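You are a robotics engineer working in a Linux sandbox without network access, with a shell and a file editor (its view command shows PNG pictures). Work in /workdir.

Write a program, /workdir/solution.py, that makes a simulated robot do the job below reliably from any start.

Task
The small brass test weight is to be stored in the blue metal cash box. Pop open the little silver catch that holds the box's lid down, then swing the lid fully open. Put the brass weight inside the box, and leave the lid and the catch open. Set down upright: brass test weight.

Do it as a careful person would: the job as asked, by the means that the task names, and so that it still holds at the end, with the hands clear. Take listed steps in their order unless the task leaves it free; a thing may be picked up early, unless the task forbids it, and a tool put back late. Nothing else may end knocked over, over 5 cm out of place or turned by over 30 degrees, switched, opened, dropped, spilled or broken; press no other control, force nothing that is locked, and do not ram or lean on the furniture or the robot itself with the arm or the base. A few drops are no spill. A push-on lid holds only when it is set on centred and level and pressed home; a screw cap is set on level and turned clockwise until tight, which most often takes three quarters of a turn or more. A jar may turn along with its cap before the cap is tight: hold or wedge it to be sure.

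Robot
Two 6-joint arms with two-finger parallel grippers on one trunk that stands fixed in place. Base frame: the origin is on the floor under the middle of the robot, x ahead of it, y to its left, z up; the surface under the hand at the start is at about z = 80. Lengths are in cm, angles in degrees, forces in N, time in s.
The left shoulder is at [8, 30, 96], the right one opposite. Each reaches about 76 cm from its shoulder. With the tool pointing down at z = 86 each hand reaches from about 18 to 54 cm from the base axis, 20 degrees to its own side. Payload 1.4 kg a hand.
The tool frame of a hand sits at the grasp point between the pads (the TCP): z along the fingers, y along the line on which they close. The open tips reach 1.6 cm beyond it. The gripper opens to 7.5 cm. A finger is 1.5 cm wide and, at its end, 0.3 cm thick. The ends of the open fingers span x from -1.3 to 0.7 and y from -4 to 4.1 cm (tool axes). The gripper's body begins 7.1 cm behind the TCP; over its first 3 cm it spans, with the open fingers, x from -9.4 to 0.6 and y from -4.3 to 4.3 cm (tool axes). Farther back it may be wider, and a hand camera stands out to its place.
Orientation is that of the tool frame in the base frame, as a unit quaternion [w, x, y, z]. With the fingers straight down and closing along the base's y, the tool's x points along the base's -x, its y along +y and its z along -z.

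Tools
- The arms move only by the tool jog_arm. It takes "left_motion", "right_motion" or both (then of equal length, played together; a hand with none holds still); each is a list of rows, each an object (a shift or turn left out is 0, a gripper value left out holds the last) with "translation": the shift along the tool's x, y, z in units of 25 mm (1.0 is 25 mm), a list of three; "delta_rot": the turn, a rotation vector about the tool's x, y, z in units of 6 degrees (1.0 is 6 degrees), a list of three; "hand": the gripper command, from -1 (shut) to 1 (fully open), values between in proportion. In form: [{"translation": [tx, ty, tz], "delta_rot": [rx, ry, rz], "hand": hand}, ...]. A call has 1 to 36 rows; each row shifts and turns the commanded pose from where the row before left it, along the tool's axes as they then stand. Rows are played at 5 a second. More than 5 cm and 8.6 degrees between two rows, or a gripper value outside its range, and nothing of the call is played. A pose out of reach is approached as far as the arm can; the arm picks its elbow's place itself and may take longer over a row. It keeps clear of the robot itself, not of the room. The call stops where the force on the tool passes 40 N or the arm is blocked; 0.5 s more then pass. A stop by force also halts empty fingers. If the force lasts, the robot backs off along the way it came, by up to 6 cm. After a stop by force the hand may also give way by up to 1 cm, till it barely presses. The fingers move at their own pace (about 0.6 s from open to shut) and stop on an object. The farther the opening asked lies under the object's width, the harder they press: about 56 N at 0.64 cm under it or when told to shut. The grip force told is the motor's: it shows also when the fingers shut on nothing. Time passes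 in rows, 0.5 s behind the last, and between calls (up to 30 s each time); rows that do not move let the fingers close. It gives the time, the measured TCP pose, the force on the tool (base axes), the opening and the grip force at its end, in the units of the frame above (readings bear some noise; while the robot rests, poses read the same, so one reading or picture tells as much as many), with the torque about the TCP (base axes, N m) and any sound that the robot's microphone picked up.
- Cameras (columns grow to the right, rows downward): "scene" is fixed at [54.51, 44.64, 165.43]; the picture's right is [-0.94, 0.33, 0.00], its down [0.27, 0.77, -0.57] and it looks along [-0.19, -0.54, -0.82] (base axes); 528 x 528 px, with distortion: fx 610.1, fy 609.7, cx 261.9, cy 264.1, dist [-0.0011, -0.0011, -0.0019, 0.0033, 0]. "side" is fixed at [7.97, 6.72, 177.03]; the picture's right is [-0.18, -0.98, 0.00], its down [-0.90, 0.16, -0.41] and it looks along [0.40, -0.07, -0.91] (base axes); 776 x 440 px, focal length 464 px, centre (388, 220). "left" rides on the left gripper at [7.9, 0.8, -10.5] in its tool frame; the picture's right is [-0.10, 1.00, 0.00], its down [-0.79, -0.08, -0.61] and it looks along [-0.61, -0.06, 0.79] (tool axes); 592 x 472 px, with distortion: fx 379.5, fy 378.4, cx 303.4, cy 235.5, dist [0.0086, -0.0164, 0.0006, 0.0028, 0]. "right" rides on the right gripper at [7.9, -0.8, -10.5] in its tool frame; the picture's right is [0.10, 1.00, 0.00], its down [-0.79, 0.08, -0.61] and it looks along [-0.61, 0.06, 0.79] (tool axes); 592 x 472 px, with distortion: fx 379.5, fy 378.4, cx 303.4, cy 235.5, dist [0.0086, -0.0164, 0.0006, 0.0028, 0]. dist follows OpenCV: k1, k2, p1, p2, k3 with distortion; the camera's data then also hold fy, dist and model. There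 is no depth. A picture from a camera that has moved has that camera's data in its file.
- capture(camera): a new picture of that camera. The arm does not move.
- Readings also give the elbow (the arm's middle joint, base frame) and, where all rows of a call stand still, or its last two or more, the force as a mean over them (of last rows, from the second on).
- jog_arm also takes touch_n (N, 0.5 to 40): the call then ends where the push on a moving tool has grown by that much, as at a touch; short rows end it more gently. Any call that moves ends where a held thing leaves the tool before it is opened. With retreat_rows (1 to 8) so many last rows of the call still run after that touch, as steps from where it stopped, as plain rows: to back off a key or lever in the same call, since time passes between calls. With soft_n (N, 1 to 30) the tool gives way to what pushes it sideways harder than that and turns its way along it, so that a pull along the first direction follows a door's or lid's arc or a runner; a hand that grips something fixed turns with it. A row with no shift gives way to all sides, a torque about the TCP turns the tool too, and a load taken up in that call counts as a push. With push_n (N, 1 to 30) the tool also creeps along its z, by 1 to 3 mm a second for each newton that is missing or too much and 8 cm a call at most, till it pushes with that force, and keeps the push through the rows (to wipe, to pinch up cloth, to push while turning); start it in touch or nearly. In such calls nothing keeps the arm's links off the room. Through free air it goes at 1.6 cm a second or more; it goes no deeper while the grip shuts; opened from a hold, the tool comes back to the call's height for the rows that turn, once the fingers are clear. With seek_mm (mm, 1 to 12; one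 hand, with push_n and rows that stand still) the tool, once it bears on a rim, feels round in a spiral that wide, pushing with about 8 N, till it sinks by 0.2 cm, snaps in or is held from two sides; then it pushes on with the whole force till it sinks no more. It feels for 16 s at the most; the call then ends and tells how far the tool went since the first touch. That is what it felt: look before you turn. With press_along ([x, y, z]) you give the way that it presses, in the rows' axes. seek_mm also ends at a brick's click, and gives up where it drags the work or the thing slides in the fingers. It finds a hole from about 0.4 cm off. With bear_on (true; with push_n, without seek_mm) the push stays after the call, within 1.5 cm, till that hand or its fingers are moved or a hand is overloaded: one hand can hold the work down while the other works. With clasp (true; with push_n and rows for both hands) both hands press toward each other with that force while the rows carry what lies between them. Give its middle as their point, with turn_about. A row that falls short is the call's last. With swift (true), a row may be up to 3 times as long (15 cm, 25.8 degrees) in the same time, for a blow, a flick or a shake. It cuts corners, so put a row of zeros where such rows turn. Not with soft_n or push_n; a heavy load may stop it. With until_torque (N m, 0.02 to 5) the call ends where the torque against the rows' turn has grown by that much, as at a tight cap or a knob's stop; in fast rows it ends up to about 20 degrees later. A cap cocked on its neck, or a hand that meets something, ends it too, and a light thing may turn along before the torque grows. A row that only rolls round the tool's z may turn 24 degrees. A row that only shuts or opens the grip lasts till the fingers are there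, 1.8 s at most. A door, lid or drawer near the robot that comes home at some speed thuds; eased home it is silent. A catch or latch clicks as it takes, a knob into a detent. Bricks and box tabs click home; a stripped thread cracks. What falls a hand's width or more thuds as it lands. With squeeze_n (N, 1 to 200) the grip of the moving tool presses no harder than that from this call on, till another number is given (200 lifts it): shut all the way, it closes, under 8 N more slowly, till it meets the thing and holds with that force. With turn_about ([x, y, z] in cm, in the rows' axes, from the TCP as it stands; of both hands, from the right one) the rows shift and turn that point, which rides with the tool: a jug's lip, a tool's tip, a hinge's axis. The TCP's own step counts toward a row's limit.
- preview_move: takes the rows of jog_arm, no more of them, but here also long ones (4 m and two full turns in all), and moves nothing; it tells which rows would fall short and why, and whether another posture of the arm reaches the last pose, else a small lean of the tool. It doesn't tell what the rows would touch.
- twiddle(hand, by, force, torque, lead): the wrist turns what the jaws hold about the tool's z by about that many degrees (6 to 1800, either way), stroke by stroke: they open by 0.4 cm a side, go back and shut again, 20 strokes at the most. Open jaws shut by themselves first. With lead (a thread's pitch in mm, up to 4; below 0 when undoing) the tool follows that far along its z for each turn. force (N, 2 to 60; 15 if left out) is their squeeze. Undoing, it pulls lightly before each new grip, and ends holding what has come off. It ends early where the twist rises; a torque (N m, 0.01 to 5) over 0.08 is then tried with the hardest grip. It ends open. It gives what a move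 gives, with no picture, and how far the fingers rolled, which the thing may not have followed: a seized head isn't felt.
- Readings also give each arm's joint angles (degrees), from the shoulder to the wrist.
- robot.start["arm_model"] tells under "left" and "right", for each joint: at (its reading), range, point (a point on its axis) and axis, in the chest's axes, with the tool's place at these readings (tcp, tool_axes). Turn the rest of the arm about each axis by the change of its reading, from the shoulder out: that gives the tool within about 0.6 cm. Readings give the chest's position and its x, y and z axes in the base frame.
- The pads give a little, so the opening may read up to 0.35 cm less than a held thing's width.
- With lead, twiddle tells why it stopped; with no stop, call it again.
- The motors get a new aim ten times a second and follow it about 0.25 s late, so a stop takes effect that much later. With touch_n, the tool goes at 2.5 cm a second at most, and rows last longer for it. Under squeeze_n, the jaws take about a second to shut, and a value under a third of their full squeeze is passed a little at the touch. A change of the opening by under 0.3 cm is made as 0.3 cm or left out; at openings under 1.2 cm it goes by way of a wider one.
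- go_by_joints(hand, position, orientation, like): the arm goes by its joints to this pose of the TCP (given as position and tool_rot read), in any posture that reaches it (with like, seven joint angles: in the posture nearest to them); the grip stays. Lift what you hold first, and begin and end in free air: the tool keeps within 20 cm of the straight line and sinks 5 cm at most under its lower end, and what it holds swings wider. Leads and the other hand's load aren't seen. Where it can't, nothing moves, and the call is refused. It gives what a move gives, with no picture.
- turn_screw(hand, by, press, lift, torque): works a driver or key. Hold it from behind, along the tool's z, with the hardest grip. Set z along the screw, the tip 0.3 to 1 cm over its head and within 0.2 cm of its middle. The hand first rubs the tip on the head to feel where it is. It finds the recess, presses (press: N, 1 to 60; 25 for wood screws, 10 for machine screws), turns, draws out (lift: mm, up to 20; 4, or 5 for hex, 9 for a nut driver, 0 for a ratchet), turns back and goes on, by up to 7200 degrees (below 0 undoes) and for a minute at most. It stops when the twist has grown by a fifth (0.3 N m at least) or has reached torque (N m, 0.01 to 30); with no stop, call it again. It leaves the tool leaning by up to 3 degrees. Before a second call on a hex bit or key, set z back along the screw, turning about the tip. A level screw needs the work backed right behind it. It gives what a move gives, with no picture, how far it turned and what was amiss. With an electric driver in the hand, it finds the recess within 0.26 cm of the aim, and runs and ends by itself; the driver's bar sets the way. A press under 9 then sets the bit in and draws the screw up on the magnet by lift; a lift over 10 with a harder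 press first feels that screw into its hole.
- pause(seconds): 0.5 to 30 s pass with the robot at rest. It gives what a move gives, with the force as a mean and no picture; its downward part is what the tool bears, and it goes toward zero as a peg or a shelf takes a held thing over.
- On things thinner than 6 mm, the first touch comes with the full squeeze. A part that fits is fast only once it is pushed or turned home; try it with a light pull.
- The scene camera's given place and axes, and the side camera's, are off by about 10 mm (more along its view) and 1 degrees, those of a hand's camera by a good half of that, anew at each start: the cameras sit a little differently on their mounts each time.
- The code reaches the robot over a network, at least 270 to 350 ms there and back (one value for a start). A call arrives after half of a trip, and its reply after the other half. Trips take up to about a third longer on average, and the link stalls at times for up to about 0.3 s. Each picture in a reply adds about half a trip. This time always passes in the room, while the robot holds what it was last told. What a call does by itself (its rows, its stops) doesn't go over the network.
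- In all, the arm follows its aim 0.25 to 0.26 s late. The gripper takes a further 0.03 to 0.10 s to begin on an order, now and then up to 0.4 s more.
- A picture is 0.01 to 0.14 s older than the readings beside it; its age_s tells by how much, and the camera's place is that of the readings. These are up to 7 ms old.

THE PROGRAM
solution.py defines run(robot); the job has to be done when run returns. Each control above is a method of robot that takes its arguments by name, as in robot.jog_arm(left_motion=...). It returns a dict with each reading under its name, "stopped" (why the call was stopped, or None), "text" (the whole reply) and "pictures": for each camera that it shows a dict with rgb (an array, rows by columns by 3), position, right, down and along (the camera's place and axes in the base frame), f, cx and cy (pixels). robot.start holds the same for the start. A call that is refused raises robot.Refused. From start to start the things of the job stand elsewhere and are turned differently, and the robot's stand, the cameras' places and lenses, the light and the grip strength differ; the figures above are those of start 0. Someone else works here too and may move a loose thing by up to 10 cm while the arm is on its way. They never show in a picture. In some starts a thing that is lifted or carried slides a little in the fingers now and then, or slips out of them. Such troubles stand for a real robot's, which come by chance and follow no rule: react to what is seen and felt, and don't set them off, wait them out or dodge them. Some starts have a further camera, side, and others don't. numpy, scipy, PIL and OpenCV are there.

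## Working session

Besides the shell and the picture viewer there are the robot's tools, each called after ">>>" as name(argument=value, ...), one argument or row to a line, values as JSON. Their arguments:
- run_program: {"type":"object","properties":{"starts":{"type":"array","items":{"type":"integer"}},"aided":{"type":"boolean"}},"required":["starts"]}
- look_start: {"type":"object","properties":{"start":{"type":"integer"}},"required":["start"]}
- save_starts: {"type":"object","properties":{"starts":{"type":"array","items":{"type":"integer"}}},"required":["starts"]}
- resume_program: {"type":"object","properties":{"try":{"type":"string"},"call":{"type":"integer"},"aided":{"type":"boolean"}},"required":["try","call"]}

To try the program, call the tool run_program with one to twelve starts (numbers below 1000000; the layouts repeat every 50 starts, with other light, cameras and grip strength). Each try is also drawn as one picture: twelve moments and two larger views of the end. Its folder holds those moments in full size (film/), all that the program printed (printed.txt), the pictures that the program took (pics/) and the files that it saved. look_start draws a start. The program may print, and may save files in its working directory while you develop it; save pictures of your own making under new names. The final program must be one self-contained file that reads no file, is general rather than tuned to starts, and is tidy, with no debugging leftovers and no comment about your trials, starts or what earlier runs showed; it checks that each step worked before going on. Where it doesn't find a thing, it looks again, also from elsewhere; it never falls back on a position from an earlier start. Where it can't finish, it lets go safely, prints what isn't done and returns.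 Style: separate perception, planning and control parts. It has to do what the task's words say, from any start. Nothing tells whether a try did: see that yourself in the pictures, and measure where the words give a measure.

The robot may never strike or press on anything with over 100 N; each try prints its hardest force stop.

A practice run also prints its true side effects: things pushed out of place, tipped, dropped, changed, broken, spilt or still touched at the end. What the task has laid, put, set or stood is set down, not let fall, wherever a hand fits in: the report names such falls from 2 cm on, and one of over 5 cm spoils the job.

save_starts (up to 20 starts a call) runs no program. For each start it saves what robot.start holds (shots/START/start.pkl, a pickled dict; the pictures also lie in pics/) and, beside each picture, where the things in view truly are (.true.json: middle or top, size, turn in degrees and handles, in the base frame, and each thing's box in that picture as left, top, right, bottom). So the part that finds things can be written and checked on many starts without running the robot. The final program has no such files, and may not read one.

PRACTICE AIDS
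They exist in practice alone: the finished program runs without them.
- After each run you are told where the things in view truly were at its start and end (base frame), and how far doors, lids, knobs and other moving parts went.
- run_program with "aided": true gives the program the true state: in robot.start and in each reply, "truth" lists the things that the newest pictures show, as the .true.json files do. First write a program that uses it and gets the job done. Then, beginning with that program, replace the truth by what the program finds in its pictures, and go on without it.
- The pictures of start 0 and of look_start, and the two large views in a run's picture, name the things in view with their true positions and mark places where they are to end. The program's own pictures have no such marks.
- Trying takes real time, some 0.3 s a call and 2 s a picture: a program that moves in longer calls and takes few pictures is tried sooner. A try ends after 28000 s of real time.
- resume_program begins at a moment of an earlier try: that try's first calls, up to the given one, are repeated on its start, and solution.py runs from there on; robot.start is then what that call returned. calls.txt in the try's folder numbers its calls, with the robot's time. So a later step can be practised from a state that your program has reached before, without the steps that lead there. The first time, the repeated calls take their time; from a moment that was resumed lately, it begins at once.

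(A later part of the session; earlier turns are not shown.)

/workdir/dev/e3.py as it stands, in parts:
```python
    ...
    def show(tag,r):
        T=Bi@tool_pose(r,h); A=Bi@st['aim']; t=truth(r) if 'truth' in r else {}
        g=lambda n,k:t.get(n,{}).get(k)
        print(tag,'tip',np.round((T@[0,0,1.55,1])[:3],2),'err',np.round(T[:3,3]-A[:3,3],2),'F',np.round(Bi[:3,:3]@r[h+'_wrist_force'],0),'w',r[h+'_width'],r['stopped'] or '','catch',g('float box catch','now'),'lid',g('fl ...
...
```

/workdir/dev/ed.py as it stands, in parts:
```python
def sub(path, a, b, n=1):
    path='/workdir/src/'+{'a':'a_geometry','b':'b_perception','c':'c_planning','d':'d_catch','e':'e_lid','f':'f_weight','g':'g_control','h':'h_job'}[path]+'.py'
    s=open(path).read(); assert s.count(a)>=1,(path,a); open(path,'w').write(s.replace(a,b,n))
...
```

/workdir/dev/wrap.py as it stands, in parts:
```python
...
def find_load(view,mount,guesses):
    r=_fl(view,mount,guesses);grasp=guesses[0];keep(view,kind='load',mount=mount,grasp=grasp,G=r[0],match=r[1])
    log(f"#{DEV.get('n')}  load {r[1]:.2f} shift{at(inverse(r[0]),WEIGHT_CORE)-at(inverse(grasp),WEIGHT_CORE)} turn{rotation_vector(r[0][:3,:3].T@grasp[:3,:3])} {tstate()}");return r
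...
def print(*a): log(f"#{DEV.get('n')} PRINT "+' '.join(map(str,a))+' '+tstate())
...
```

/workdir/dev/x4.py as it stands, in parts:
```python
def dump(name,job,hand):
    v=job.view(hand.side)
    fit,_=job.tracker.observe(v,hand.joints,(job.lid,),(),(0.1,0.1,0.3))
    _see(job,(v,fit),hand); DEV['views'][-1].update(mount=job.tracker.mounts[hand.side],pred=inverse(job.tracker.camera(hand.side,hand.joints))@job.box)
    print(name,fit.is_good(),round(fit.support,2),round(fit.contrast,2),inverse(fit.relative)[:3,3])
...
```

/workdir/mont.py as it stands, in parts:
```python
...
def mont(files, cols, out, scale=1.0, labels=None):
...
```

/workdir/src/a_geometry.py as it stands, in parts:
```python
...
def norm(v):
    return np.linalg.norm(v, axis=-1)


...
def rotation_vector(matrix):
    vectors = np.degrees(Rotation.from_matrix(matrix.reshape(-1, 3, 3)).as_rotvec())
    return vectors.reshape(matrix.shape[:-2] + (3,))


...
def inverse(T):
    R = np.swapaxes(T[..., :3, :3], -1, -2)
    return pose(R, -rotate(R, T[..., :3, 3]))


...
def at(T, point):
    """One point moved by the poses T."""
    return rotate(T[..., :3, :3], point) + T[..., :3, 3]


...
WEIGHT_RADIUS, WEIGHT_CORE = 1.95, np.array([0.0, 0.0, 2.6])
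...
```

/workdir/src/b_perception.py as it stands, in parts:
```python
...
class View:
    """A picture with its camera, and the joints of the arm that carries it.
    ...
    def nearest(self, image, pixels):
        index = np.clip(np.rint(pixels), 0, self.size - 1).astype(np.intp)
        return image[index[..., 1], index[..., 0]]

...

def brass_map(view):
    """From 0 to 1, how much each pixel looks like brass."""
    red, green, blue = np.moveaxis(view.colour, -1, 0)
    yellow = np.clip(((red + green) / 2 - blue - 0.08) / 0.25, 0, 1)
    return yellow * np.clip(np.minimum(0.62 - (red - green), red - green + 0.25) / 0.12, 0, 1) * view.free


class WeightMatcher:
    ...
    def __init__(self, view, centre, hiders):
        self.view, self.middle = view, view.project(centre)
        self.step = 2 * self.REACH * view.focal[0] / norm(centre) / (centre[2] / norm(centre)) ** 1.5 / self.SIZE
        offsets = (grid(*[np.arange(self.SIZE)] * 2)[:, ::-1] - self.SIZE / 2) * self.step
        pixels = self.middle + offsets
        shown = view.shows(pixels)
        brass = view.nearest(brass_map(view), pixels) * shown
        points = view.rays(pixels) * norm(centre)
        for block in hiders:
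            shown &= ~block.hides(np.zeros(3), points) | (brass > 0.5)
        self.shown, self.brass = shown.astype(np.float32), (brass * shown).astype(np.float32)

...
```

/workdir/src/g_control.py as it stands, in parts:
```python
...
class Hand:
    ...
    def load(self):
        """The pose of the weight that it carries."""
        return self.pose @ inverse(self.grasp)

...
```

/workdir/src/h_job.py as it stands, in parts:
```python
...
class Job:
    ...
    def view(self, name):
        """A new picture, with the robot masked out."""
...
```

View /workdir/v/a.png

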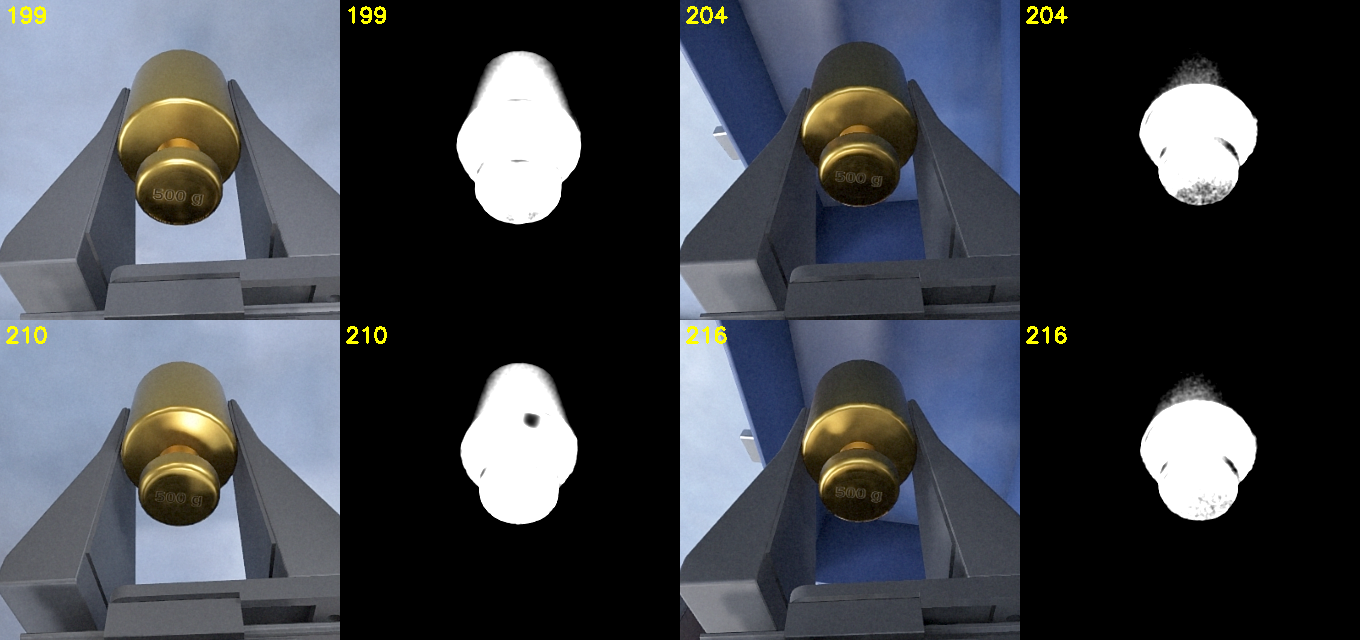

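```bash
cd /workdir && sed -n 1,422p src/b_perception.py
```

```text
# ======================================================================================
# Perception
# ======================================================================================

TABLE = 80.0
# Nearer than this to the robot's axis there is only the robot itself.
NEAREST_EDGE = 22.0
# One finger's outline as its hand camera sees it, from the pad's plane: back edge, then slanted edge.
FINGER_OUTLINE = (np.array([(0.65, 2.38, -6.68), (0.68, 2.34, -4.94), (0.67, 0.75, -1.11), (0.70, 0.26, 1.55)]),
                  np.array([(0.68, 0.0, 1.55), (-0.40, 0.0, 1.55), (-1.70, 0.02, 0.21), (-5.76, 0.31, -4.19)]))


def camera_pose(picture):
    axes = np.stack([picture["right"], picture["down"], picture["along"]], 1)
    return pose(Rotation.from_matrix(axes).as_matrix(), picture["position"])


class View:
    """A picture with its camera, and the joints of the arm that carries it.

    Points are given in the camera's frame unless a pose comes with them.
    """

    def __init__(self, picture, name, joints=None):
        self.name, self.joints, self.rgb, self.frame = name, joints, np.asarray(picture["rgb"]), camera_pose(picture)
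        self.focal = np.array([picture["f"], picture.get("fy", picture["f"])], float)
        self.centre = np.array([picture["cx"], picture["cy"]], float)
        self.distortion = np.array(picture.get("dist", np.zeros(5)), float)
        self.size = np.array(self.rgb.shape[1::-1])
        self.colour = np.log(cv2.GaussianBlur(self.rgb.astype(np.float32), (0, 0), 0.8) + 16.0)
        self.blue = self.colour[..., 2] - 0.7 * self.colour[..., 0] - 0.3 * self.colour[..., 1]
        self.free = np.ones(self.rgb.shape[:2], np.uint8)

    def project(self, points, T=None):
        points = points if T is None else apply(T, points)
        depth = points[..., 2:]
        x, y = np.moveaxis(np.clip(points[..., :2] / np.maximum(depth, 0.5), -20, 20), -1, 0)
        k1, k2, p1, p2, k3 = self.distortion
        r = np.minimum(x * x + y * y, 1.5)
        gain = 1 + r * (k1 + r * (k2 + r * k3))
        near = r < 1.5
        bent = np.stack([x * gain + near * (2 * p1 * x * y + p2 * (r + 2 * x * x)),
                         y * gain + near * (p1 * (r + 2 * y * y) + 2 * p2 * x * y)], -1)
        return bent * self.focal + self.centre

    def rays(self, pixels):
        """Directions in the camera's frame."""
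        matrix = np.array([[self.focal[0], 0, self.centre[0]], [0, self.focal[1], self.centre[1]], [0, 0, 1]])
        flat = cv2.undistortPoints(np.asarray(pixels, float).reshape(-1, 1, 2), matrix, self.distortion)[:, 0]
        return unit(np.c_[flat, np.ones(len(flat))]).reshape(np.shape(pixels)[:-1] + (3,))

    def nearest(self, image, pixels):
        index = np.clip(np.rint(pixels), 0, self.size - 1).astype(np.intp)
        return image[index[..., 1], index[..., 0]]

    def shows(self, pixels):
        inside = ((pixels > 2) & (pixels < self.size - 3)).all(-1)
        return inside & (self.nearest(self.free, pixels) > 0)

    def smooth(self, pixels):
        where = [pixels[..., 1], pixels[..., 0]]
        return np.stack([map_coordinates(self.colour[..., c], where, order=1, mode="nearest") for c in range(3)], -1)

    def fill(self, image, points, value):
        """Paints the convex outline of some points."""
        hull = cv2.convexHull(np.rint(self.project(points) * 16).astype(np.int32))
        cv2.fillConvexPoly(image, hull, value, shift=4)

    def cover_spheres(self, centres, radii):
        for centre, radius in zip(centres, radii):
            if centre[2] > radius + 1.0:
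                pixel = self.project(centre)
                cv2.circle(self.free, tuple(int(v) for v in pixel), int(radius * self.focal[0] / centre[2]) + 1, 0, -1)

    def cover_brass(self):
        self.free &= 1 - cv2.dilate(cv2.morphologyEx((brass_map(self) > 0.5).astype(np.uint8), cv2.MORPH_OPEN,
                                                     np.ones((5, 5), np.uint8)), np.ones((11, 11), np.uint8))

    def cover_hand(self, mount, width):
        """Masks the gripper that carries this camera."""
        back = inverse(mount)
        for sign in (-1, 1):
            sections = [[(x, sign * (width / 2 + y), z) for x in (slant, FINGER_BACK) for y in (-0.1, thick)]
                        for z, slant, thick in FINGER]
            for near, far in zip(sections, sections[1:]):
                self.fill(self.free, apply(back, near + far), 0)
        self.fill(self.free, apply(back, grid((-9.4, 0.9), (-max(4.4, width / 2 + 2.4), max(4.4, width / 2 + 2.4)),
                                              (-10.0, -6.8))), 0)
        self.free = cv2.erode(self.free, np.ones((9, 9), np.uint8))


class Outline:
    """Sample points on the edges of a model, each with its edge's direction and a step into the part."""

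    def __init__(self, points, along, inward, rim):
        self.points, self.along, self.inward, self.rim = points, along, inward, rim

    def __len__(self):
        return len(self.points)

    def pick(self, chosen):
        return Outline(self.points[chosen], self.along[chosen], self.inward[chosen], self.rim[chosen])

    def plus(self, other):
        return Outline(np.r_[self.points, other.points], np.r_[self.along, other.along],
                       np.r_[self.inward, other.inward], np.r_[self.rim, other.rim])

    def in_picture(self, view, T):
        """Pixels of the points, and unit normals that point out of the part."""
        pixels = view.project(self.points, T)
        along = unit(view.project(self.points + 0.05 * self.along, T) - pixels)
        normals = along[..., ::-1] * (-1, 1)
        inward = view.project(self.points + 0.05 * self.inward, T) - pixels
        return pixels, np.where((normals * inward).sum(-1, keepdims=True) > 0, -normals, normals)


def block_outline(blocks, eye, spacing, hiders=()):
    """The edges of blocks that an eye sees; `rim` marks those with nothing of the blocks behind them."""
    found = [np.zeros((0, 10))]
    for block in blocks:
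        local, R = at(inverse(block.frame), eye) - block.middle, block.frame[:3, :3]
        for a, sb, sc in itertools.product(range(3), (-1, 1), (-1, 1)):
            b, c = (a + 1) % 3, (a + 2) % 3
            facing = int(local[b] * sb > block.half[b]) + int(local[c] * sc > block.half[c])
            count = round(2 * block.half[a] / spacing)
            if facing and count:
                points = np.zeros((count, 3))
                points[:, a] = ((np.arange(count) + 0.5) / count * 2 - 1) * block.half[a]
                points[:, b], points[:, c] = sb * block.half[b], sc * block.half[c]
                inward = -sb * R[:, b] - sc * R[:, c]
                found.append(np.c_[apply(block.frame, points + block.middle), np.tile(R[:, a], (count, 1)),
                                   np.tile(inward, (count, 1)), np.full(count, facing == 1)])
    table = np.concatenate(found)
    outline = Outline(table[:, :3], table[:, 3:6], table[:, 6:9], table[:, 9] > 0)
    hidden = np.zeros(len(outline), bool)
    beyond = eye + 3.0 * (outline.points - 0.1 * outline.inward - eye)
    for block in tuple(blocks) + tuple(hiders):
        hidden |= block.grown(-0.03).hides(eye, outline.points)
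    for block in blocks:
        outline.rim &= ~block.hides(eye, beyond)
    return outline.pick(~hidden)


def find_edges(view, pixels, normals, reach):
    """The strongest colour step within `reach` pixels along each normal: its offset and its size."""
    steps = np.arange(-reach - 1.0, reach + 1.01, 0.5)
    profile = view.smooth(pixels[:, None] + steps[:, None] * normals[:, None])
    size = norm(profile[:, 4:] - profile[:, :-4])
    best = np.clip((size * (1 - 0.35 * (steps[2:-2] / reach) ** 2)).argmax(1), 1, size.shape[1] - 2)
    before, peak, after = (size[np.arange(len(best)), best + k] for k in (-1, 0, 1))
    fraction = np.clip((before - after) / np.minimum(before + after - 2 * peak, -1e-6) / 2, -1, 1)
    return steps[2:-2][best] + 0.5 * fraction, np.where(peak >= np.maximum(before, after) * 0.9, peak, 0.0)


def align(view, outline, place, x, spread, reaches=(5, 3, 2, 2)):
    """Fits the numbers x, of which `place` makes the outline's pose, to the picture's edges.

    The prior of x is 0 with the given spread. Returns x, its covariance, and how surely each
    point of the outline lies on an edge.
    """
    x = np.array(x, float)
    for reach in reaches:
        pixels, normals = outline.in_picture(view, place(x))
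        offsets, sizes = find_edges(view, pixels, normals, reach)
        trust = view.shows(pixels) * np.clip((sizes - 0.04) / 0.12, 0, 1)
        targets = pixels + offsets[:, None] * normals
        for _ in range(3):
            tried = view.project(outline.points, place(x + np.r_[[np.zeros(len(x))], 1e-3 * np.eye(len(x))]))
            errors = ((tried - targets) * normals).sum(-1)
            slopes = (errors[1:] - errors[0]) / 1e-3
            weights = trust / (1 + (errors[0] / (0.35 * reach)) ** 2) / 10.0
            information = (slopes * weights) @ slopes.T + np.diag(1.0 / spread ** 2)
            x -= np.linalg.solve(information, slopes @ (weights * errors[0]) + x / spread ** 2)
    return x, np.linalg.inv(information), trust * (np.abs(errors[0]) < 1.3)


def calibrate_mount(views, mount, width):
    """Where a hand camera truly sits, from the fingers in its pictures. Returns the pose and its support."""
    rows = []
    for sign, (edge, inward) in itertools.product((-1, 1), zip(FINGER_OUTLINE, (-Y, Y))):
        for a, b in zip(edge, edge[1:]):
            count = max(4, round(3.5 * norm(b - a)))
            for share in (np.arange(count) + 0.5) / count:
                if (a + share * (b - a))[2] > -5.6:
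                    row = np.array([a + share * (b - a) + width / 2 * Y, unit(b - a), inward])
                    rows.append(row * (1, sign, 1))
    points, along, inward = np.moveaxis(np.array(rows), 1, 0)
    outline = Outline(points, along, inward, np.ones(len(points), bool))

    def place(x):
        return inverse(nudge(mount, x, mount[:3, 3]))

    shifts = np.c_[grid(*[np.arange(-2.1, 2.11, 0.15)] * 3), np.zeros((29 ** 3, 3))]
    sparse = outline.pick(slice(None, None, 3))
    best = (mount, 0.0)
    for view in views:
        normals = 4.0 * sparse.in_picture(view, inverse(mount))[1]
        pixels = view.project(sparse.points, place(shifts))
        light = view.colour[..., 2]
        step = view.nearest(light, pixels + normals) - view.nearest(light, pixels - normals)
        x = shifts[np.clip(step, -0.3, 0.5).sum(-1).argmax()]
        x, _, on_edge = align(view, outline, place, x, np.array([0.6] * 3 + [0.4] * 3), (7, 5, 3, 2, 2))
        if on_edge.mean() > best[1]:
            best = (inverse(place(x)), on_edge.mean())
    return best


def box_blocks(lid):
    """The box's big parts at a lid angle."""
    return (SHUT_BOX,) if lid < 1.0 else (BODY, LID.moved(lid_frame(lid)))


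def solid_parts(lid):
    """The parts of the box that hide things."""
    return box_blocks(lid) if lid < 1.0 else WALLS + box_blocks(lid)[1:]


def box_fittings(lid, catch=None):
    """The box's small silver parts; the catch is among them where its angle is known."""
    parts = [block.moved(lid_frame(lid)) for block in (TAB, PIN)]
    return tuple(parts + ([] if catch is None else [block.moved(catch_frame(catch)) for block in CATCH]))


def edge_steps(view, outline, T, gap):
    """For poses T and the outline's points: the colour step across it, the gain in blue, and whether it is in view."""
    pixels, normals = outline.in_picture(view, T)
    inner, outer = pixels - gap * normals, pixels + gap * normals
    step = np.clip(norm(view.nearest(view.colour, inner) - view.nearest(view.colour, outer)) / 0.4, 0, 1)
    bluer = np.clip((view.nearest(view.blue, inner) - view.nearest(view.blue, outer)) / 0.2, -0.5, 1)
    return step, bluer, view.shows(inner) & view.shows(outer)


def box_contrast(view, outline, T, gap):
    """How well the poses T put the box's outline between blue and less blue, and its creases on steps."""
    step, bluer, shown = edge_steps(view, outline, T, gap)
    return np.where(shown, np.where(outline.rim, 0.75 * bluer + 0.25 * step, 0.5 * step), 0.25).mean(-1)


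def fitting_contrast(view, outline, T, gap):
    """How well the poses T put the outline of silver parts on colour steps."""
    step, _, shown = edge_steps(view, outline, T, gap)
    return np.where(shown, step, 0.4).sum(-1) / max(len(outline), 12)


def edge_support(view, outline, T, reach=1.5):
    """The share of an outline's points in view that lie on an edge, and how many are in view."""
    pixels, normals = outline.in_picture(view, T)
    shown = view.shows(pixels)
    if not shown.any():
        return 0.0, 0
    _, sizes = find_edges(view, pixels[shown], normals[shown], reach)
    return float(np.clip((sizes - 0.05) / 0.25, 0, 1).mean()), int(shown.sum())


def lid_agreement(view, relative, lid):
    """Above 0 where the creases inside the box show if its lid is open, and do not show if it is shut."""
    rows = []
    for a, b in itertools.combinations(INSIDE.corners(), 2):
        if (a != b).sum() == 1 and min(a[2], b[2]) == FLOOR:
            rows += [(point, unit(b - a), INSIDE.middle - a) for point in np.linspace(a, b, round(2 * norm(b - a)))]
    creases, eye = Outline(*np.moveaxis(np.array(rows), 1, 0), None), inverse(relative)[:3, 3]
    pixels, normals = creases.in_picture(view, relative)
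    opening = Block((-10.8, -6.8, 7.7), (10.8, 6.8, 7.9))
    cover = LID.moved(lid_frame(lid)) if lid > 0 else TAB
    shown = view.shows(pixels) & opening.hides(eye, creases.points) & ~cover.grown(0.5).hides(eye, creases.points)
    if not shown.any():
        return 0.0
    a, b, c, d = (view.smooth(pixels[shown] + step * normals[shown]).mean(-1) for step in (-7.5, -2.5, 2.5, 7.5))
    hollow = np.clip(np.abs(c - b - (d - c + b - a) / 2) / 0.1, 0, 1).mean()
    return (hollow - 0.4) * min(1.0, shown.sum() / 50) * (1 if lid > 0 else -1)


def distinct(candidates, scores, count, apart):
    """The best candidates that differ by more than `apart` in some number."""
    kept = []
    for index in np.argsort(-scores)[:3000]:
        if all((np.abs(candidates[index] - other) > apart).any() for other in kept):
            kept.append(candidates[index])
            if len(kept) == count:
                break
    return np.array(kept)


class BoxFit:
    """A pose of the box in a camera's frame, and the change of the camera's pose that gives it.

    `quality` rates the pose; `merit` also rates the lid's angle that was assumed.
    """

    def __init__(self, relative, change, covariance, support, contrast, detail):
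        self.relative, self.change, self.covariance = relative, change, covariance
        self.support, self.contrast, self.detail = support, contrast, detail
        self.quality = self.merit = support + contrast + detail
        self.surprise = 0.0

    def is_good(self):
        return (self.support > 0.5 and self.contrast > 0.2 and self.detail > 0.35
                and self.quality > 1.4 + 0.1 * max(self.surprise - 3.0, 0.0))


def fit_box(view, camera, covariance, lid, fittings=()):
    """Finds the box in a picture, from a guess of the camera's pose in the box's frame and its covariance."""
    root, blocks = np.linalg.cholesky(covariance), box_blocks(lid)

    def place(x):
        return inverse(nudge(camera, x @ root.T, BODY.middle))

    def outlines_at(x, spacing):
        eye = inverse(place(x))[:3, 3]
        return block_outline(blocks, eye, spacing, fittings), block_outline(fittings, eye, spacing / 3, blocks)

    random = np.random.default_rng(1)
    big, small = outlines_at(np.zeros(6), 2.4)
    scale = view.focal[0] / max(norm(camera[:3, 3]), 15.0)
    crowd = random.normal(size=(3000, 6)) * 1.4
    for gap, width in ((1.0, 0.35), (0.7, 0.2), (0.45, 0.12), (0.3, 0.07), (0.2, 0.04)):
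        poses = place(crowd)
        scores = (box_contrast(view, big, poses, max(2.0, gap * scale)) - 0.003 * (crowd ** 2).sum(-1)
                  + 0.4 * fitting_contrast(view, small, poses, max(1.5, 0.3 * gap * scale)))
        parents = crowd[np.argsort(-scores)[:int(200 * gap)]]
        crowd = parents[random.integers(len(parents), size=1200)] + random.normal(size=(1200, 6)) * width
    fits = []
    for x in np.r_[distinct(parents, -np.arange(len(parents)), 4, 0.25), [np.zeros(6)]]:
        big, small = outlines_at(x, 0.6)
        x, spread, on_edge = align(view, big.plus(small.pick(small.rim)), place, x, np.ones(6), (8, 5, 3, 2, 2))
        shown = view.shows(view.project(big.points, place(x))).sum()
        detail, count = edge_support(view, small, place(x))
        fits.append(BoxFit(place(x), root @ x, root @ spread @ root.T,
                           on_edge[:len(big)].sum() / max(shown, 0.25 * len(big)), box_contrast(view, big, place(x), 3.0),
                           (detail * count + 0.55 * 20) / (count + 20)))
    fit = max(fits, key=lambda fit: fit.quality)
    fit.merit += lid_agreement(view, fit.relative, lid)
    return fit


def search_box(view, camera, lid):
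    """Looks all over the counter for the box. Returns its pose there, and the fit."""
    places = grid(np.arange(NEAREST_EDGE + 10.0, 85.0, 1.5), np.arange(-55.0, 55.0, 1.5), (TABLE,))
    back = inverse(camera)
    core = view.project(places[:, None] + grid((-4, 0, 4), (-4, 0, 4), (6,)), back)
    blue = np.where(view.shows(core), view.nearest(view.blue, core), 0.0).mean(-1)
    places = places[np.argsort(-blue)[:500]]
    guesses, scores = [], []
    for yaw in np.arange(0.0, 180.0 if lid < 1.0 else 360.0, 6.0):
        boxes = pose(turn(Z, yaw), places)
        outline = block_outline(box_blocks(lid), at(inverse(boxes[0]), camera[:3, 3]), 3.0)
        guesses.append(np.c_[places, np.full(len(places), yaw)])
        scores.append(box_contrast(view, outline, back @ boxes, 1.2 * view.focal[0] / norm(camera[:3, 3] - places[0])))
    covariance = np.diag([1.6, 1.6, 1.2, 1.0, 1.0, 5.0]) ** 2
    fits = [fit_box(view, inverse(pose(turn(Z, guess[3]), guess[:3])) @ camera, covariance, lid)
            for guess in distinct(np.concatenate(guesses), np.concatenate(scores), 4, np.array([3, 3, 1, 15]))]
    fit = max(fits, key=lambda fit: fit.quality)
    box = camera @ fit.relative
    return pose(turn(Z, heading(box)), (box[0, 3], box[1, 3], TABLE)), fit


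def facing_evidence(view, relative):
    """Above 0 where the tab and the catch show on the side that the pose calls the front."""
    votes = []
    for T in (relative, relative @ pose(turn(Z, 180.0))):
        parts = [edge_support(view, block_outline(blocks, inverse(T)[:3, 3], 0.25, (SHUT_BOX,)), T)
                 for blocks in ((TAB,), (HOOK_BAR, WING))]
        votes.append(sum((share - 0.35) * min(1.0, count / 25) for share, count in parts))
    return votes[0] - votes[1]


LID_ANGLES = (LID_OPEN, 100.0, 95.0, 89.0, 80.0, 68.0, 55.0, 42.0, 28.0, 14.0, 0.0)
CATCH_ANGLES = np.arange(0.0, CATCH_OPEN + 1, 2.0)


def catch_evidence(view, relative, lid):
    """How well the picture agrees with each of CATCH_ANGLES."""
    eye = inverse(relative)[:3, 3]
    others = box_blocks(lid) + box_fittings(lid)
    known = view.project(block_outline(others, eye, 0.04).points, relative)
    taken = np.ones(view.free.shape, np.uint8)
    taken[tuple(np.clip(np.rint(known), 0, view.size - 1).astype(int).T[::-1])] = 0
    taken = cv2.distanceTransform(taken, cv2.DIST_L2, 3) < 2.5
    shifts = grid(*[np.arange(-3.0, 3.1, 1.0)] * 2)
    evidence = []
    for angle in CATCH_ANGLES:
        outline = block_outline([block.moved(catch_frame(angle)) for block in (HOOK_ARM, HOOK_BAR, WING)], eye, 0.12,
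                                others + (HUB.moved(catch_frame(angle)),))
        pixels, normals = outline.in_picture(view, relative)
        counts = view.shows(pixels) & ~view.nearest(taken, pixels)
        pixels = pixels + shifts[:, None]
        across, along = (norm(view.nearest(view.colour, pixels + step) - view.nearest(view.colour, pixels - step))
                         for step in (1.3 * normals, 1.3 * normals[:, ::-1] * (-1, 1)))
        across = np.clip((across - along) / 0.25, 0, 1)
        scores = ((across - 0.25) * counts * np.where(outline.rim, 1.0, 0.5)).sum(-1) * 0.12
        evidence.append((scores - 0.04 * (shifts ** 2).sum(-1)).max())
    return np.array(evidence) * min(1.0, 0.25 + catch_aspect(eye))


def catch_aspect(eyes):
    """How well eyes in the box's frame can tell the catch's angle: 0 from its edge, 1 from aslant, 2 from its front."""
    front = -unit(eyes - CATCH_PIVOT - 2.0 * Z + 0.5 * Y)[..., 1]
    return np.minimum(np.abs(front) / 0.35, 1.0) + np.clip(front / 0.6, 0.0, 1.0)


def counter_edge(views, cameras, box):
    """How far ahead of the robot the light counter begins against the dark floor; at the latest, it does at the box."""
    ahead, across = np.arange(max(NEAREST_EDGE, box[0, 3] - 32.0), box[0, 3] - 3.0, 0.5), np.arange(-35.0, 45.0)
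    points, steps = grid(ahead, across, (TABLE,)).reshape(len(ahead), -1, 3), 0.0
    for view, camera in zip(views, cameras):
        near, far = (view.project(points + shift * X, inverse(camera)) for shift in (-1.5, 1.5))
        step = view.nearest(view.colour[..., 2], far) - view.nearest(view.colour[..., 2], near)
        steps = steps + (np.clip(step, -0.8, 0.8) * view.shows(near) * view.shows(far)).sum(-1)
    steps = np.convolve(steps, np.ones(5) / 5, "same")
    return ahead[steps.argmax()] if steps.max() > 6.0 else apply(box, BODY.corners())[:, 0].min()


def shop_blocks(edge, box):
    """Room for the shop's own things, behind the counter's edge: low ones first, nearer on the left, then tall ones."""
    behind = apply(box, BODY.corners())[:, 0].max()
    return [Block((edge + 31.0, box[1, 3] + 15.0, 70), (200, 150, 88)),
            Block((max(edge + 40.0, behind + 2.0), -150, 70), (200, 150, 87.5)),
            Block((max(edge + 45.0, behind + 6.0), -150, 70), (200, 150, 200))]
```

```bash
cd /workdir && sed -n 539,720p src/b_perception.py
```

```text
    def arm(self, side, state=None):
        return self.arms[side].corrected((self.state if state is None else state)[self.slots[side]].copy())

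    def camera(self, name, joints=None, state=None):
        if name in self.arms:
            return self.arm(name, state).tool(joints) @ self.mounts[name]
        errors = (self.state if state is None else state)[self.slots[name]]
        return nudge(self.fixed[name], errors, self.fixed[name][:3, 3])

    def loosen(self, name, spread):
        self.covariance[self.slots[name], self.slots[name]] += np.diag(spread) ** 2

    def reset(self, name, values, spread):
        slot = self.slots[name]
        self.state[slot] = values
        self.covariance[slot, :] = self.covariance[:, slot] = 0.0
        self.loosen(name, spread)

    def put_box(self, box):
        self.reset("box", (box[0, 3], box[1, 3], heading(box)), (2.0, 2.0, 3.0))

    def forget_arm(self, side):
        self.reset(side, 0.0, self.ARM_SPREAD)

    def mark_home(self):
        self.state[3:6] = self.state[:3]
        self.covariance[3:6, :] = self.covariance[:3, :]
        self.covariance[:, 3:6] = self.covariance[:, :3]

    def move_box(self, move):
        """Takes the box to a pose in its present frame."""
        self.state[:3] += np.r_[self.box()[:2, :3] @ move[:3, 3], heading(move)]

    def observe(self, view, lids, catch=None, doubt=(0.0, 0.0, 0.0)):
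        """Fits the box at some lid angles, and takes in the best fit if it is good. Returns it and its lid angle.

        `doubt` tells how far the box may have been moved meanwhile.
        """
        name, joints = view.name, view.joints
        if name in self.arms:
            moved = norm(joints - self.last_joints.get(name, joints))
            self.loosen(name, self.ARM_DRIFT * min(1.0, 0.2 + moved / 60))
            self.last_joints[name] = joints
        covariance = self.covariance.copy()
        covariance[:3, :3] += np.diag(doubt) ** 2
        states = self.state + np.r_[[np.zeros(len(self.state))], 1e-3 * np.eye(len(self.state))]
        cameras = np.array([inverse(self.box(state)) @ self.camera(name, joints, state) for state in states])
        changes = cameras[1:] @ inverse(cameras[0])
        slopes = np.c_[at(changes, BODY.middle) - BODY.middle, rotation_vector(changes[:, :3, :3])].T / 1e-3
        expected = slopes @ covariance @ slopes.T + np.diag(self.FIT_ERROR) ** 2
        fit, lid = max(((fit_box(view, cameras[0], expected, lid, box_fittings(lid, catch)), lid) for lid in lids),
                       key=lambda pair: pair[0].merit + 0.1 * (pair[1] == LID_OPEN))
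        fit.surprise = math.sqrt(fit.change @ np.linalg.solve(expected, fit.change))
        if fit.is_good():
            gain = covariance @ slopes.T @ np.linalg.inv(expected)
            self.state += gain @ fit.change
            self.covariance = covariance - gain @ (expected - fit.covariance) @ gain.T
        return fit, lid


class Scene:
    """What is known of the things, and how pictures correct it.

    `seen_catch` is the catch's angle where it is sure enough to help in fitting the box.
    `touched` tells that the robot has been at the box since it was last seen, `handled` that it ever has.
    `may_lie` tells that the weight is as likely to lie as to stand.
    """

    GOOD_MATCH = 0.62

    def __init__(self, tracker):
        self.tracker, self.edge = tracker, None
        self.facing_sure = self.touched = self.handled = False
        self.catch, self.seen_catch, self.lid = 0.0, 0.0, 0.0
        self.weight, self.may_lie = None, False

    @property
    def box(self):
        return self.tracker.box()

    @property
    def home(self):
        """The place where the box belongs, in the box's frame."""
        return inverse(self.box) @ self.tracker.box(slot="home")

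    def camera(self, view):
        return self.tracker.camera(view.name, view.joints)

    def is_near_home(self, shift, spin):
        return norm(self.home[:3, 3]) < shift and abs(heading(self.home)) < spin

    def note_touch(self):
        self.touched = self.handled = True

    def note_drag(self, move):
        """Takes the box, with the weight if that is in it, to a pose in the box's present frame."""
        if self.weight is not None and is_in_box(self.weight, self.box):
            self.weight = self.box @ move @ inverse(self.box) @ self.weight
        self.tracker.move_box(move)

    def note_seen(self, home):
        """The box belongs where it is before the robot handles it, or where someone else has moved it since `home` held."""
        if not self.handled:
            self.tracker.mark_home()
        elif not self.touched and norm((self.home - home)[:3, 3]) > 3.5:
            moved = self.box @ home
            self.tracker.state[3:6] = moved[0, 3], moved[1, 3], heading(moved)
        self.touched = False

    def find_box(self, views):
        """Looks for the box anywhere in some pictures. Returns whether it is found."""
        found = []
        for lid in (self.lid, LID_OPEN if self.lid < 50 else 0.0, 70.0, 35.0):
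            found += [(view, lid) + search_box(view, self.camera(view), lid) for view in views]
            _, lid, box, fit = max(found, key=lambda entry: entry[3].merit)
            if self.catch < 20 or fit.merit > 2.2:
                break
        if not fit.is_good():
            return False
        if lid < 1:
            votes = [facing_evidence(view, fit.relative) * np.sign(other[:3, 0] @ box[:3, 0])
                     for view, angle, other, fit in found if angle < 1 and fit.is_good() and norm((other - box)[:3, 3]) < 7]
            facing = box[:3, 0] @ self.box[:3, 0] if self.facing_sure else sum(votes)
            box = box @ pose(turn(Z, 180.0 * (facing < 0)))
        lids, home = LID_ANGLES if lid > 0 or (self.touched and self.catch >= 20) else (lid,), self.home
        self.tracker.put_box(box)
        self.lid = max((self.tracker.observe(view, lids) for view in views), key=lambda pair: pair[0].merit)[1]
        self.note_seen(home)
        return True

    def find_edge(self, views):
        self.edge = counter_edge(views, [self.camera(view) for view in views], self.box)

    def see_box(self, view, lids=None, doubt=(0.05, 0.05, 0.2)):
        """Corrects the box's pose, and the lid's angle among some, from a hand camera's picture. Returns the fit."""
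        home = self.home
        view.cover_brass()
        for spread in (doubt, (1.5, 1.5, 4.0), (4.0, 4.0, 8.0)):
            fit, lid = self.tracker.observe(view, lids or (self.lid,), self.seen_catch, spread)
            if fit.is_good():
                self.lid = lid
                self.note_seen(home)
                break
        if not self.facing_sure and self.lid < 1 and fit.support > 0.5:
            self.facing_sure = True
            if facing_evidence(view, fit.relative) < 0:
                self.tracker.state[[2, 5]] += 180.0
        return fit

    def read_catch(self, view, fit):
        """Weighs a picture against the angle that the catch is expected at."""
        evidence = catch_evidence(view, fit.relative, self.lid)
        self.catch = CATCH_ANGLES[(evidence - np.minimum(((CATCH_ANGLES - self.catch) / 25) ** 2, 1.5)).argmax()]
        self.seen_catch = self.catch if evidence.max() > 4 else None

    def is_free_counter(self, points):
        """Whether points are over the counter, and not among the shop's own things."""
        among = np.min([block.distance(points) for block in shop_blocks(self.edge, self.box)], 0) < -2.0
        return (points[:, 0] > self.edge - 4) & (np.abs(points[:, 1]) < 60) & ~among

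    def find_weight(self, views):
        """Looks for the weight anywhere on the free counter or in the box. Returns whether its place is known."""
        weight, match = max((find_weight(view, self.camera(view), self.box, self.lid, self.is_free_counter,
                                         0.05 if self.may_lie else 0.2) for view in views), key=lambda pair: pair[1])
        if match > self.GOOD_MATCH:
            self.weight = weight
        return self.weight is not None

    def see_weight(self, view, reach=12.0):
        """The weight's pose near where it was, from a hand camera's picture, or None."""
        def allowed(points):
            return (norm(points - at(self.weight, WEIGHT_CORE)) < reach) & self.is_free_counter(points)

        weight, match = find_weight(view, self.camera(view), self.box, self.lid, allowed, 0.05 if self.may_lie else 0.1,
                                    self.weight[:3, 2])
        return weight if match > self.GOOD_MATCH else None
```

```bash
cd /workdir/dev && cat v2.py | head -20; ls ../runs | tr '\n' ' ' | cut -c1-1500; df -h /workdir | tail -1; cat > l1.py <<'EOF'
from v2 import *
out=[]
for f in sorted(glob.glob('/workdir/runs/02[0-9]_*/views.pkl')):
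    try: D=pickle.load(open(f,'rb'))
    except Exception as e: print(f,e); continue
    for d in D:
        if d.get('kind')=='load':
            d['run']=f.split('/')[-2]; out.append(d)
print(len(out)); pickle.dump(out,open('/workdir/loads.pkl','wb'))
EOF
python3 l1.py
```

```text
from lib import *
def loadv(f):
    out=[]
    for d in pickle.load(open(f'/workdir/runs/{f}/views.pkl','rb')):
        v=View(d['pic'],d['name']); v.free=np.unpackbits(d['free'])[:v.free.size].reshape(v.free.shape); d['v']=v; out.append(d)
    return out
def crop(v,T,blocks,centre=(0,-9,6.3),half=3.6,px=440,draw=True):
    c=v.project(np.array([centre],float),T)[0]; s=half*v.focal[0]/at(T,centre)[2]; k=px/(2*s)
    up=v.project(np.array([centre],float)+[0,0.3,1],T)[0]-c; a=math.atan2(up[0],-up[1]); R=k*np.array([[math.cos(a),math.sin(a)],[-math.sin(a),math.cos(a)]])
    M=np.c_[R,px/2-R@c]
    im=cv2.warpAffine((255*(v.rgb[...,::-1]/255)**.7).astype(np.uint8),M,(px,px),flags=cv2.INTER_CUBIC)
    if draw:
        o=block_outline(blocks,inverse(T)[:3,3],.15)
        for u in v.project(o.points,T): cv2.circle(im,tuple(int(round(x)) for x in M@[*u,1]),1,(0,0,255),-1)
    return im
if __name__=='__main__':
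    V=[d for d in loadv('010_start20') if 'pred' in d]
    mont([crop(d['v'],d['rel'],(SHUT_BOX,TAB,PIN)+CATCH) for d in V],4,'/workdir/v/a.png')
004_start0 005_start0 006_start0 007_start14 007_start3 007_start34 008_start3 009_start3 010_start14 010_start20 011_start12 011_start14 011_start3 011_start4 012_start29 012_start3 013_start0 013_start14 013_start16 013_start18 013_start4 013_start9 014_start2 014_start26 014_start4 014_start7 015_start1 015_start10 015_start11 015_start12 015_start13 015_start15 015_start17 015_start19 015_start3 015_start5 015_start6 015_start8 016_start10 016_start22 016_start24 016_start25 016_start29 016_start31 016_start33 016_start36 017_start24 018_start24 019_start24 020_start24 021_start24 022_start24 023_start24 024_start20 024_start21 024_start23 024_start24 024_start27 024_start28 024_start30 024_start32 024_start34 024_start35 024_start37 024_start86 025_start30 025_start52 025_start57 025_start70 025_start71 025_start73 025_start78 025_start85 026_start51 026_start55 026_start58 026_start61 026_start63 026_start67 026_start69 026_start75 027_start53 027_start55 027_start61 027_start63 027_start67 027_start68 027_start69 027_start75 028_start109 028_start112 028_start113 028_start114 028_start120 028_start121 028_start131 028_start55 029_start109 029_start112 029_start113 029_start120 029_start123 029_start131 029_start135 029_start55 
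/dev/vda        252G  3.8G   78G   5% /
152
```

```bash
cd /workdir/dev && cat > l2.py <<'EOF'
from v2 import *
D=pickle.load(open('/workdir/loads.pkl','rb'))
def mk(d):
    v=View(d['pic'],d['name']); v.free=np.unpackbits(d['free'])[:v.free.size].reshape(v.free.shape); return v
def turn_of(d,G): return rotation_vector(G[:3,:3].T@d['grasp'][:3,:3])[1]
if __name__=='__main__':
    D.sort(key=lambda d:turn_of(d,d['G']))
    ims=[];L=[]
    for d in D[:16]:
        v=mk(d); r,g,b=np.moveaxis(v.colour,-1,0); y=(r+g)/2-b
        m=cv2.applyColorMap(np.clip((y+0.6)/1.2*255,0,255).astype(np.uint8),cv2.COLORMAP_JET); m[v.free==0]//=3
        ims+=[show(v)[110:400,190:420],m[110:400,190:420]];L+=[d['run'][1:],f"{turn_of(d,d['G']):.0f}"]
    mont(ims,8,'/workdir/v/a.png',labels=L)
EOF
python3 l2.py
```

```text
(no output)
```

View /workdir/v/a.png

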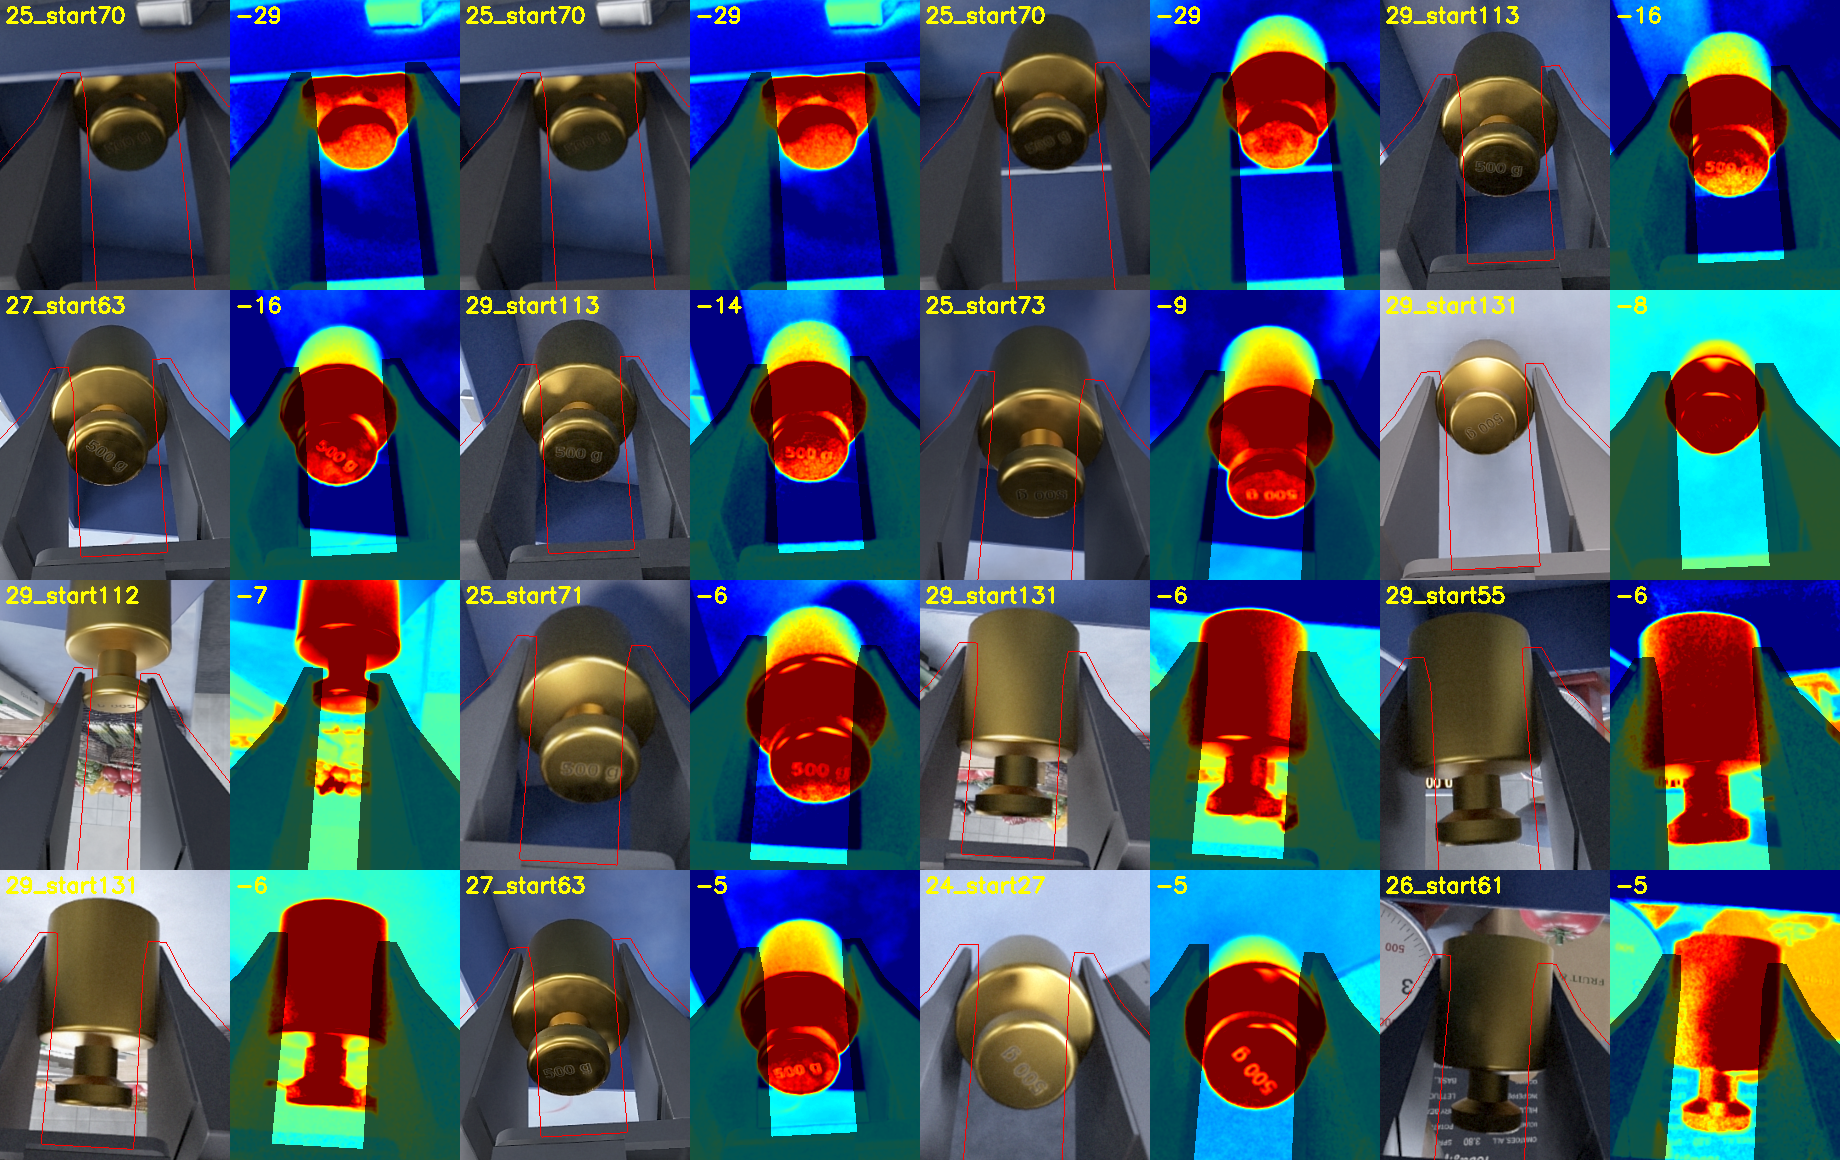

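```bash
cd /workdir && cp -r src src_029 && cd dev && cat ed.py && python3 - <<'EOF'
from ed import *
sub('b','''def brass_map(view):
    """From 0 to 1, how much each pixel looks like brass."""
    red, green, blue = np.moveaxis(view.colour, -1, 0)
    yellow = np.clip(((red + green) / 2 - blue - 0.08) / 0.25, 0, 1)
    return yellow * np.clip(np.minimum(0.62 - (red - green), red - green + 0.25) / 0.12, 0, 1) * view.free
''','''def brass_map(view, tint=0.0):
    """From 0 to 1, how much each pixel looks like brass. It mirrors its surroundings, which are as yellow as `tint`."""
    yellow = np.clip((view.yellow - 0.08 - 0.6 * min(tint + 0.15, 0.0)) / 0.25, 0, 1)
    red = view.colour[..., 0] - view.colour[..., 1]
    return yellow * np.clip(np.minimum(0.62 - red, red + 0.25) / 0.12, 0, 1) * view.free
''')
sub('b','''        self.free = np.ones(self.rgb.shape[:2], np.uint8)
''','''        self.yellow = self.colour[..., :2].mean(-1) - self.colour[..., 2]
        self.free = np.ones(self.rgb.shape[:2], np.uint8)
''')
sub('b','''        brass = view.nearest(brass_map(view), pixels) * shown
''','''        around = view.nearest(view.yellow, pixels)[shown & (norm(offsets) < 0.35 * self.SIZE * self.step)]
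        brass = view.nearest(brass_map(view, np.median(np.r_[around[around < 0.1], 0.0])), pixels) * shown
''')
EOF
cat > l3.py <<'EOF'
from l2 import *
rows=[]
for d in D:
    v=mk(d);G,m=find_load(v,d['mount'],d['grasp'][None])
    sh=lambda G:at(inverse(G),WEIGHT_CORE)-at(inverse(d['grasp']),WEIGHT_CORE)
    if norm(sh(d['G']))>1.6: continue
    rows.append((d['run'],d['n'],d['match'],m,turn_of(d,d['G']),turn_of(d,G),norm(sh(d['G'])),norm(sh(G))))
rows.sort(key=lambda r:-max(abs(r[4]),abs(r[5])))
for r in rows[:22]: print(r[0],r[1],np.array(r[2:]))
A=np.array([r[2:] for r in rows]);print(np.sqrt((A**2).mean(0)),len(A))
for r in sorted(rows,key=lambda r:r[3]-r[2])[:8]: print(r[0],r[1],np.array(r[2:]))
EOF
time python3 l3.py
```

```text
def sub(path, a, b, n=1):
    path='/workdir/src/'+{'a':'a_geometry','b':'b_perception','c':'c_planning','d':'d_catch','e':'e_lid','f':'f_weight','g':'g_control','h':'h_job'}[path]+'.py'
    s=open(path).read(); assert s.count(a)>=1,(path,a); open(path,'w').write(s.replace(a,b,n))
def between(path, a, b, new):
    path='/workdir/src/'+{'a':'a_geometry','b':'b_perception','c':'c_planning','d':'d_catch','e':'e_lid','f':'f_weight','g':'g_control','h':'h_job'}[path]+'.py'
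    s=open(path).read(); i=s.index(a); j=s.index(b,i+1); open(path,'w').write(s[:i]+new+s[j:])
025_start70 126 [  0.73   0.65 -29.33 -31.03   0.97   0.71]
025_start70 127 [  0.73   0.64 -29.33 -31.03   0.97   0.71]
025_start70 131 [  0.84   0.89 -28.92 -23.03   1.04   1.02]
029_start113 173 [  0.92   0.95 -15.96   0.18   0.2    0.45]
027_start63 134 [  0.92   0.9  -15.61  -2.81   0.35   0.45]
029_start113 179 [ 0.94  0.95 13.86 15.59  0.58  0.64]
029_start113 186 [ 0.95  0.94  0.25 14.8   0.3   0.55]
029_start113 174 [ 0.93  0.93 -2.74 14.76  0.14  0.53]
029_start113 185 [  0.93   0.96 -14.15   1.72   0.5    0.16]
027_start63 135 [ 0.95  0.89 -2.21 12.18  0.15  0.47]
025_start70 136 [ 0.94  0.96 10.39 11.99  0.54  0.5 ]
029_start113 189 [ 0.93  0.93 11.5   7.93  1.52  1.02]
027_start63 138 [ 0.95  0.95  7.34 10.81  0.6   0.49]
029_start120 168 [0.96 0.96 7.79 9.79 0.35 0.24]
024_start23 154 [ 0.88  0.83 -0.41 -9.58  0.31  0.77]
026_start58 221 [ 0.9   0.73 -2.21 -8.77  0.35  1.2 ]
025_start73 172 [ 0.92  0.96 -8.75  1.78  0.57  0.53]
024_start35 131 [ 0.94  0.94  0.46 -8.58  0.55  0.53]
025_start85 205 [ 0.93  0.94 -0.12  8.06  0.89  0.87]
026_start63 202 [ 0.92  0.95 -1.83  7.29  0.07  0.6 ]
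025_start70 132 [ 0.95  0.95 -1.59  7.16  0.4   0.43]
024_start32 210 [0.96 0.96 4.03 6.89 0.29 0.19]
[0.93 0.93 5.82 6.04 0.45 0.46] 138
026_start58 221 [ 0.9   0.73 -2.21 -8.77  0.35  1.2 ]
025_start70 127 [  0.73   0.64 -29.33 -31.03   0.97   0.71]
027_start75 187 [ 0.93  0.84  1.48 -0.6   0.52  0.76]
025_start70 126 [  0.73   0.65 -29.33 -31.03   0.97   0.71]
029_start55 114 [ 0.9   0.82 -5.68 -5.39  0.73  0.75]
027_start55 172 [0.96 0.89 1.47 3.52 0.38 0.54]
028_start121 148 [ 0.95  0.89  0.23 -0.54  0.3   0.62]
027_start63 135 [ 0.95  0.89 -2.21 12.18  0.15  0.47]
real	0m5.731s
user	0m5.528s
sys	0m0.131s
```

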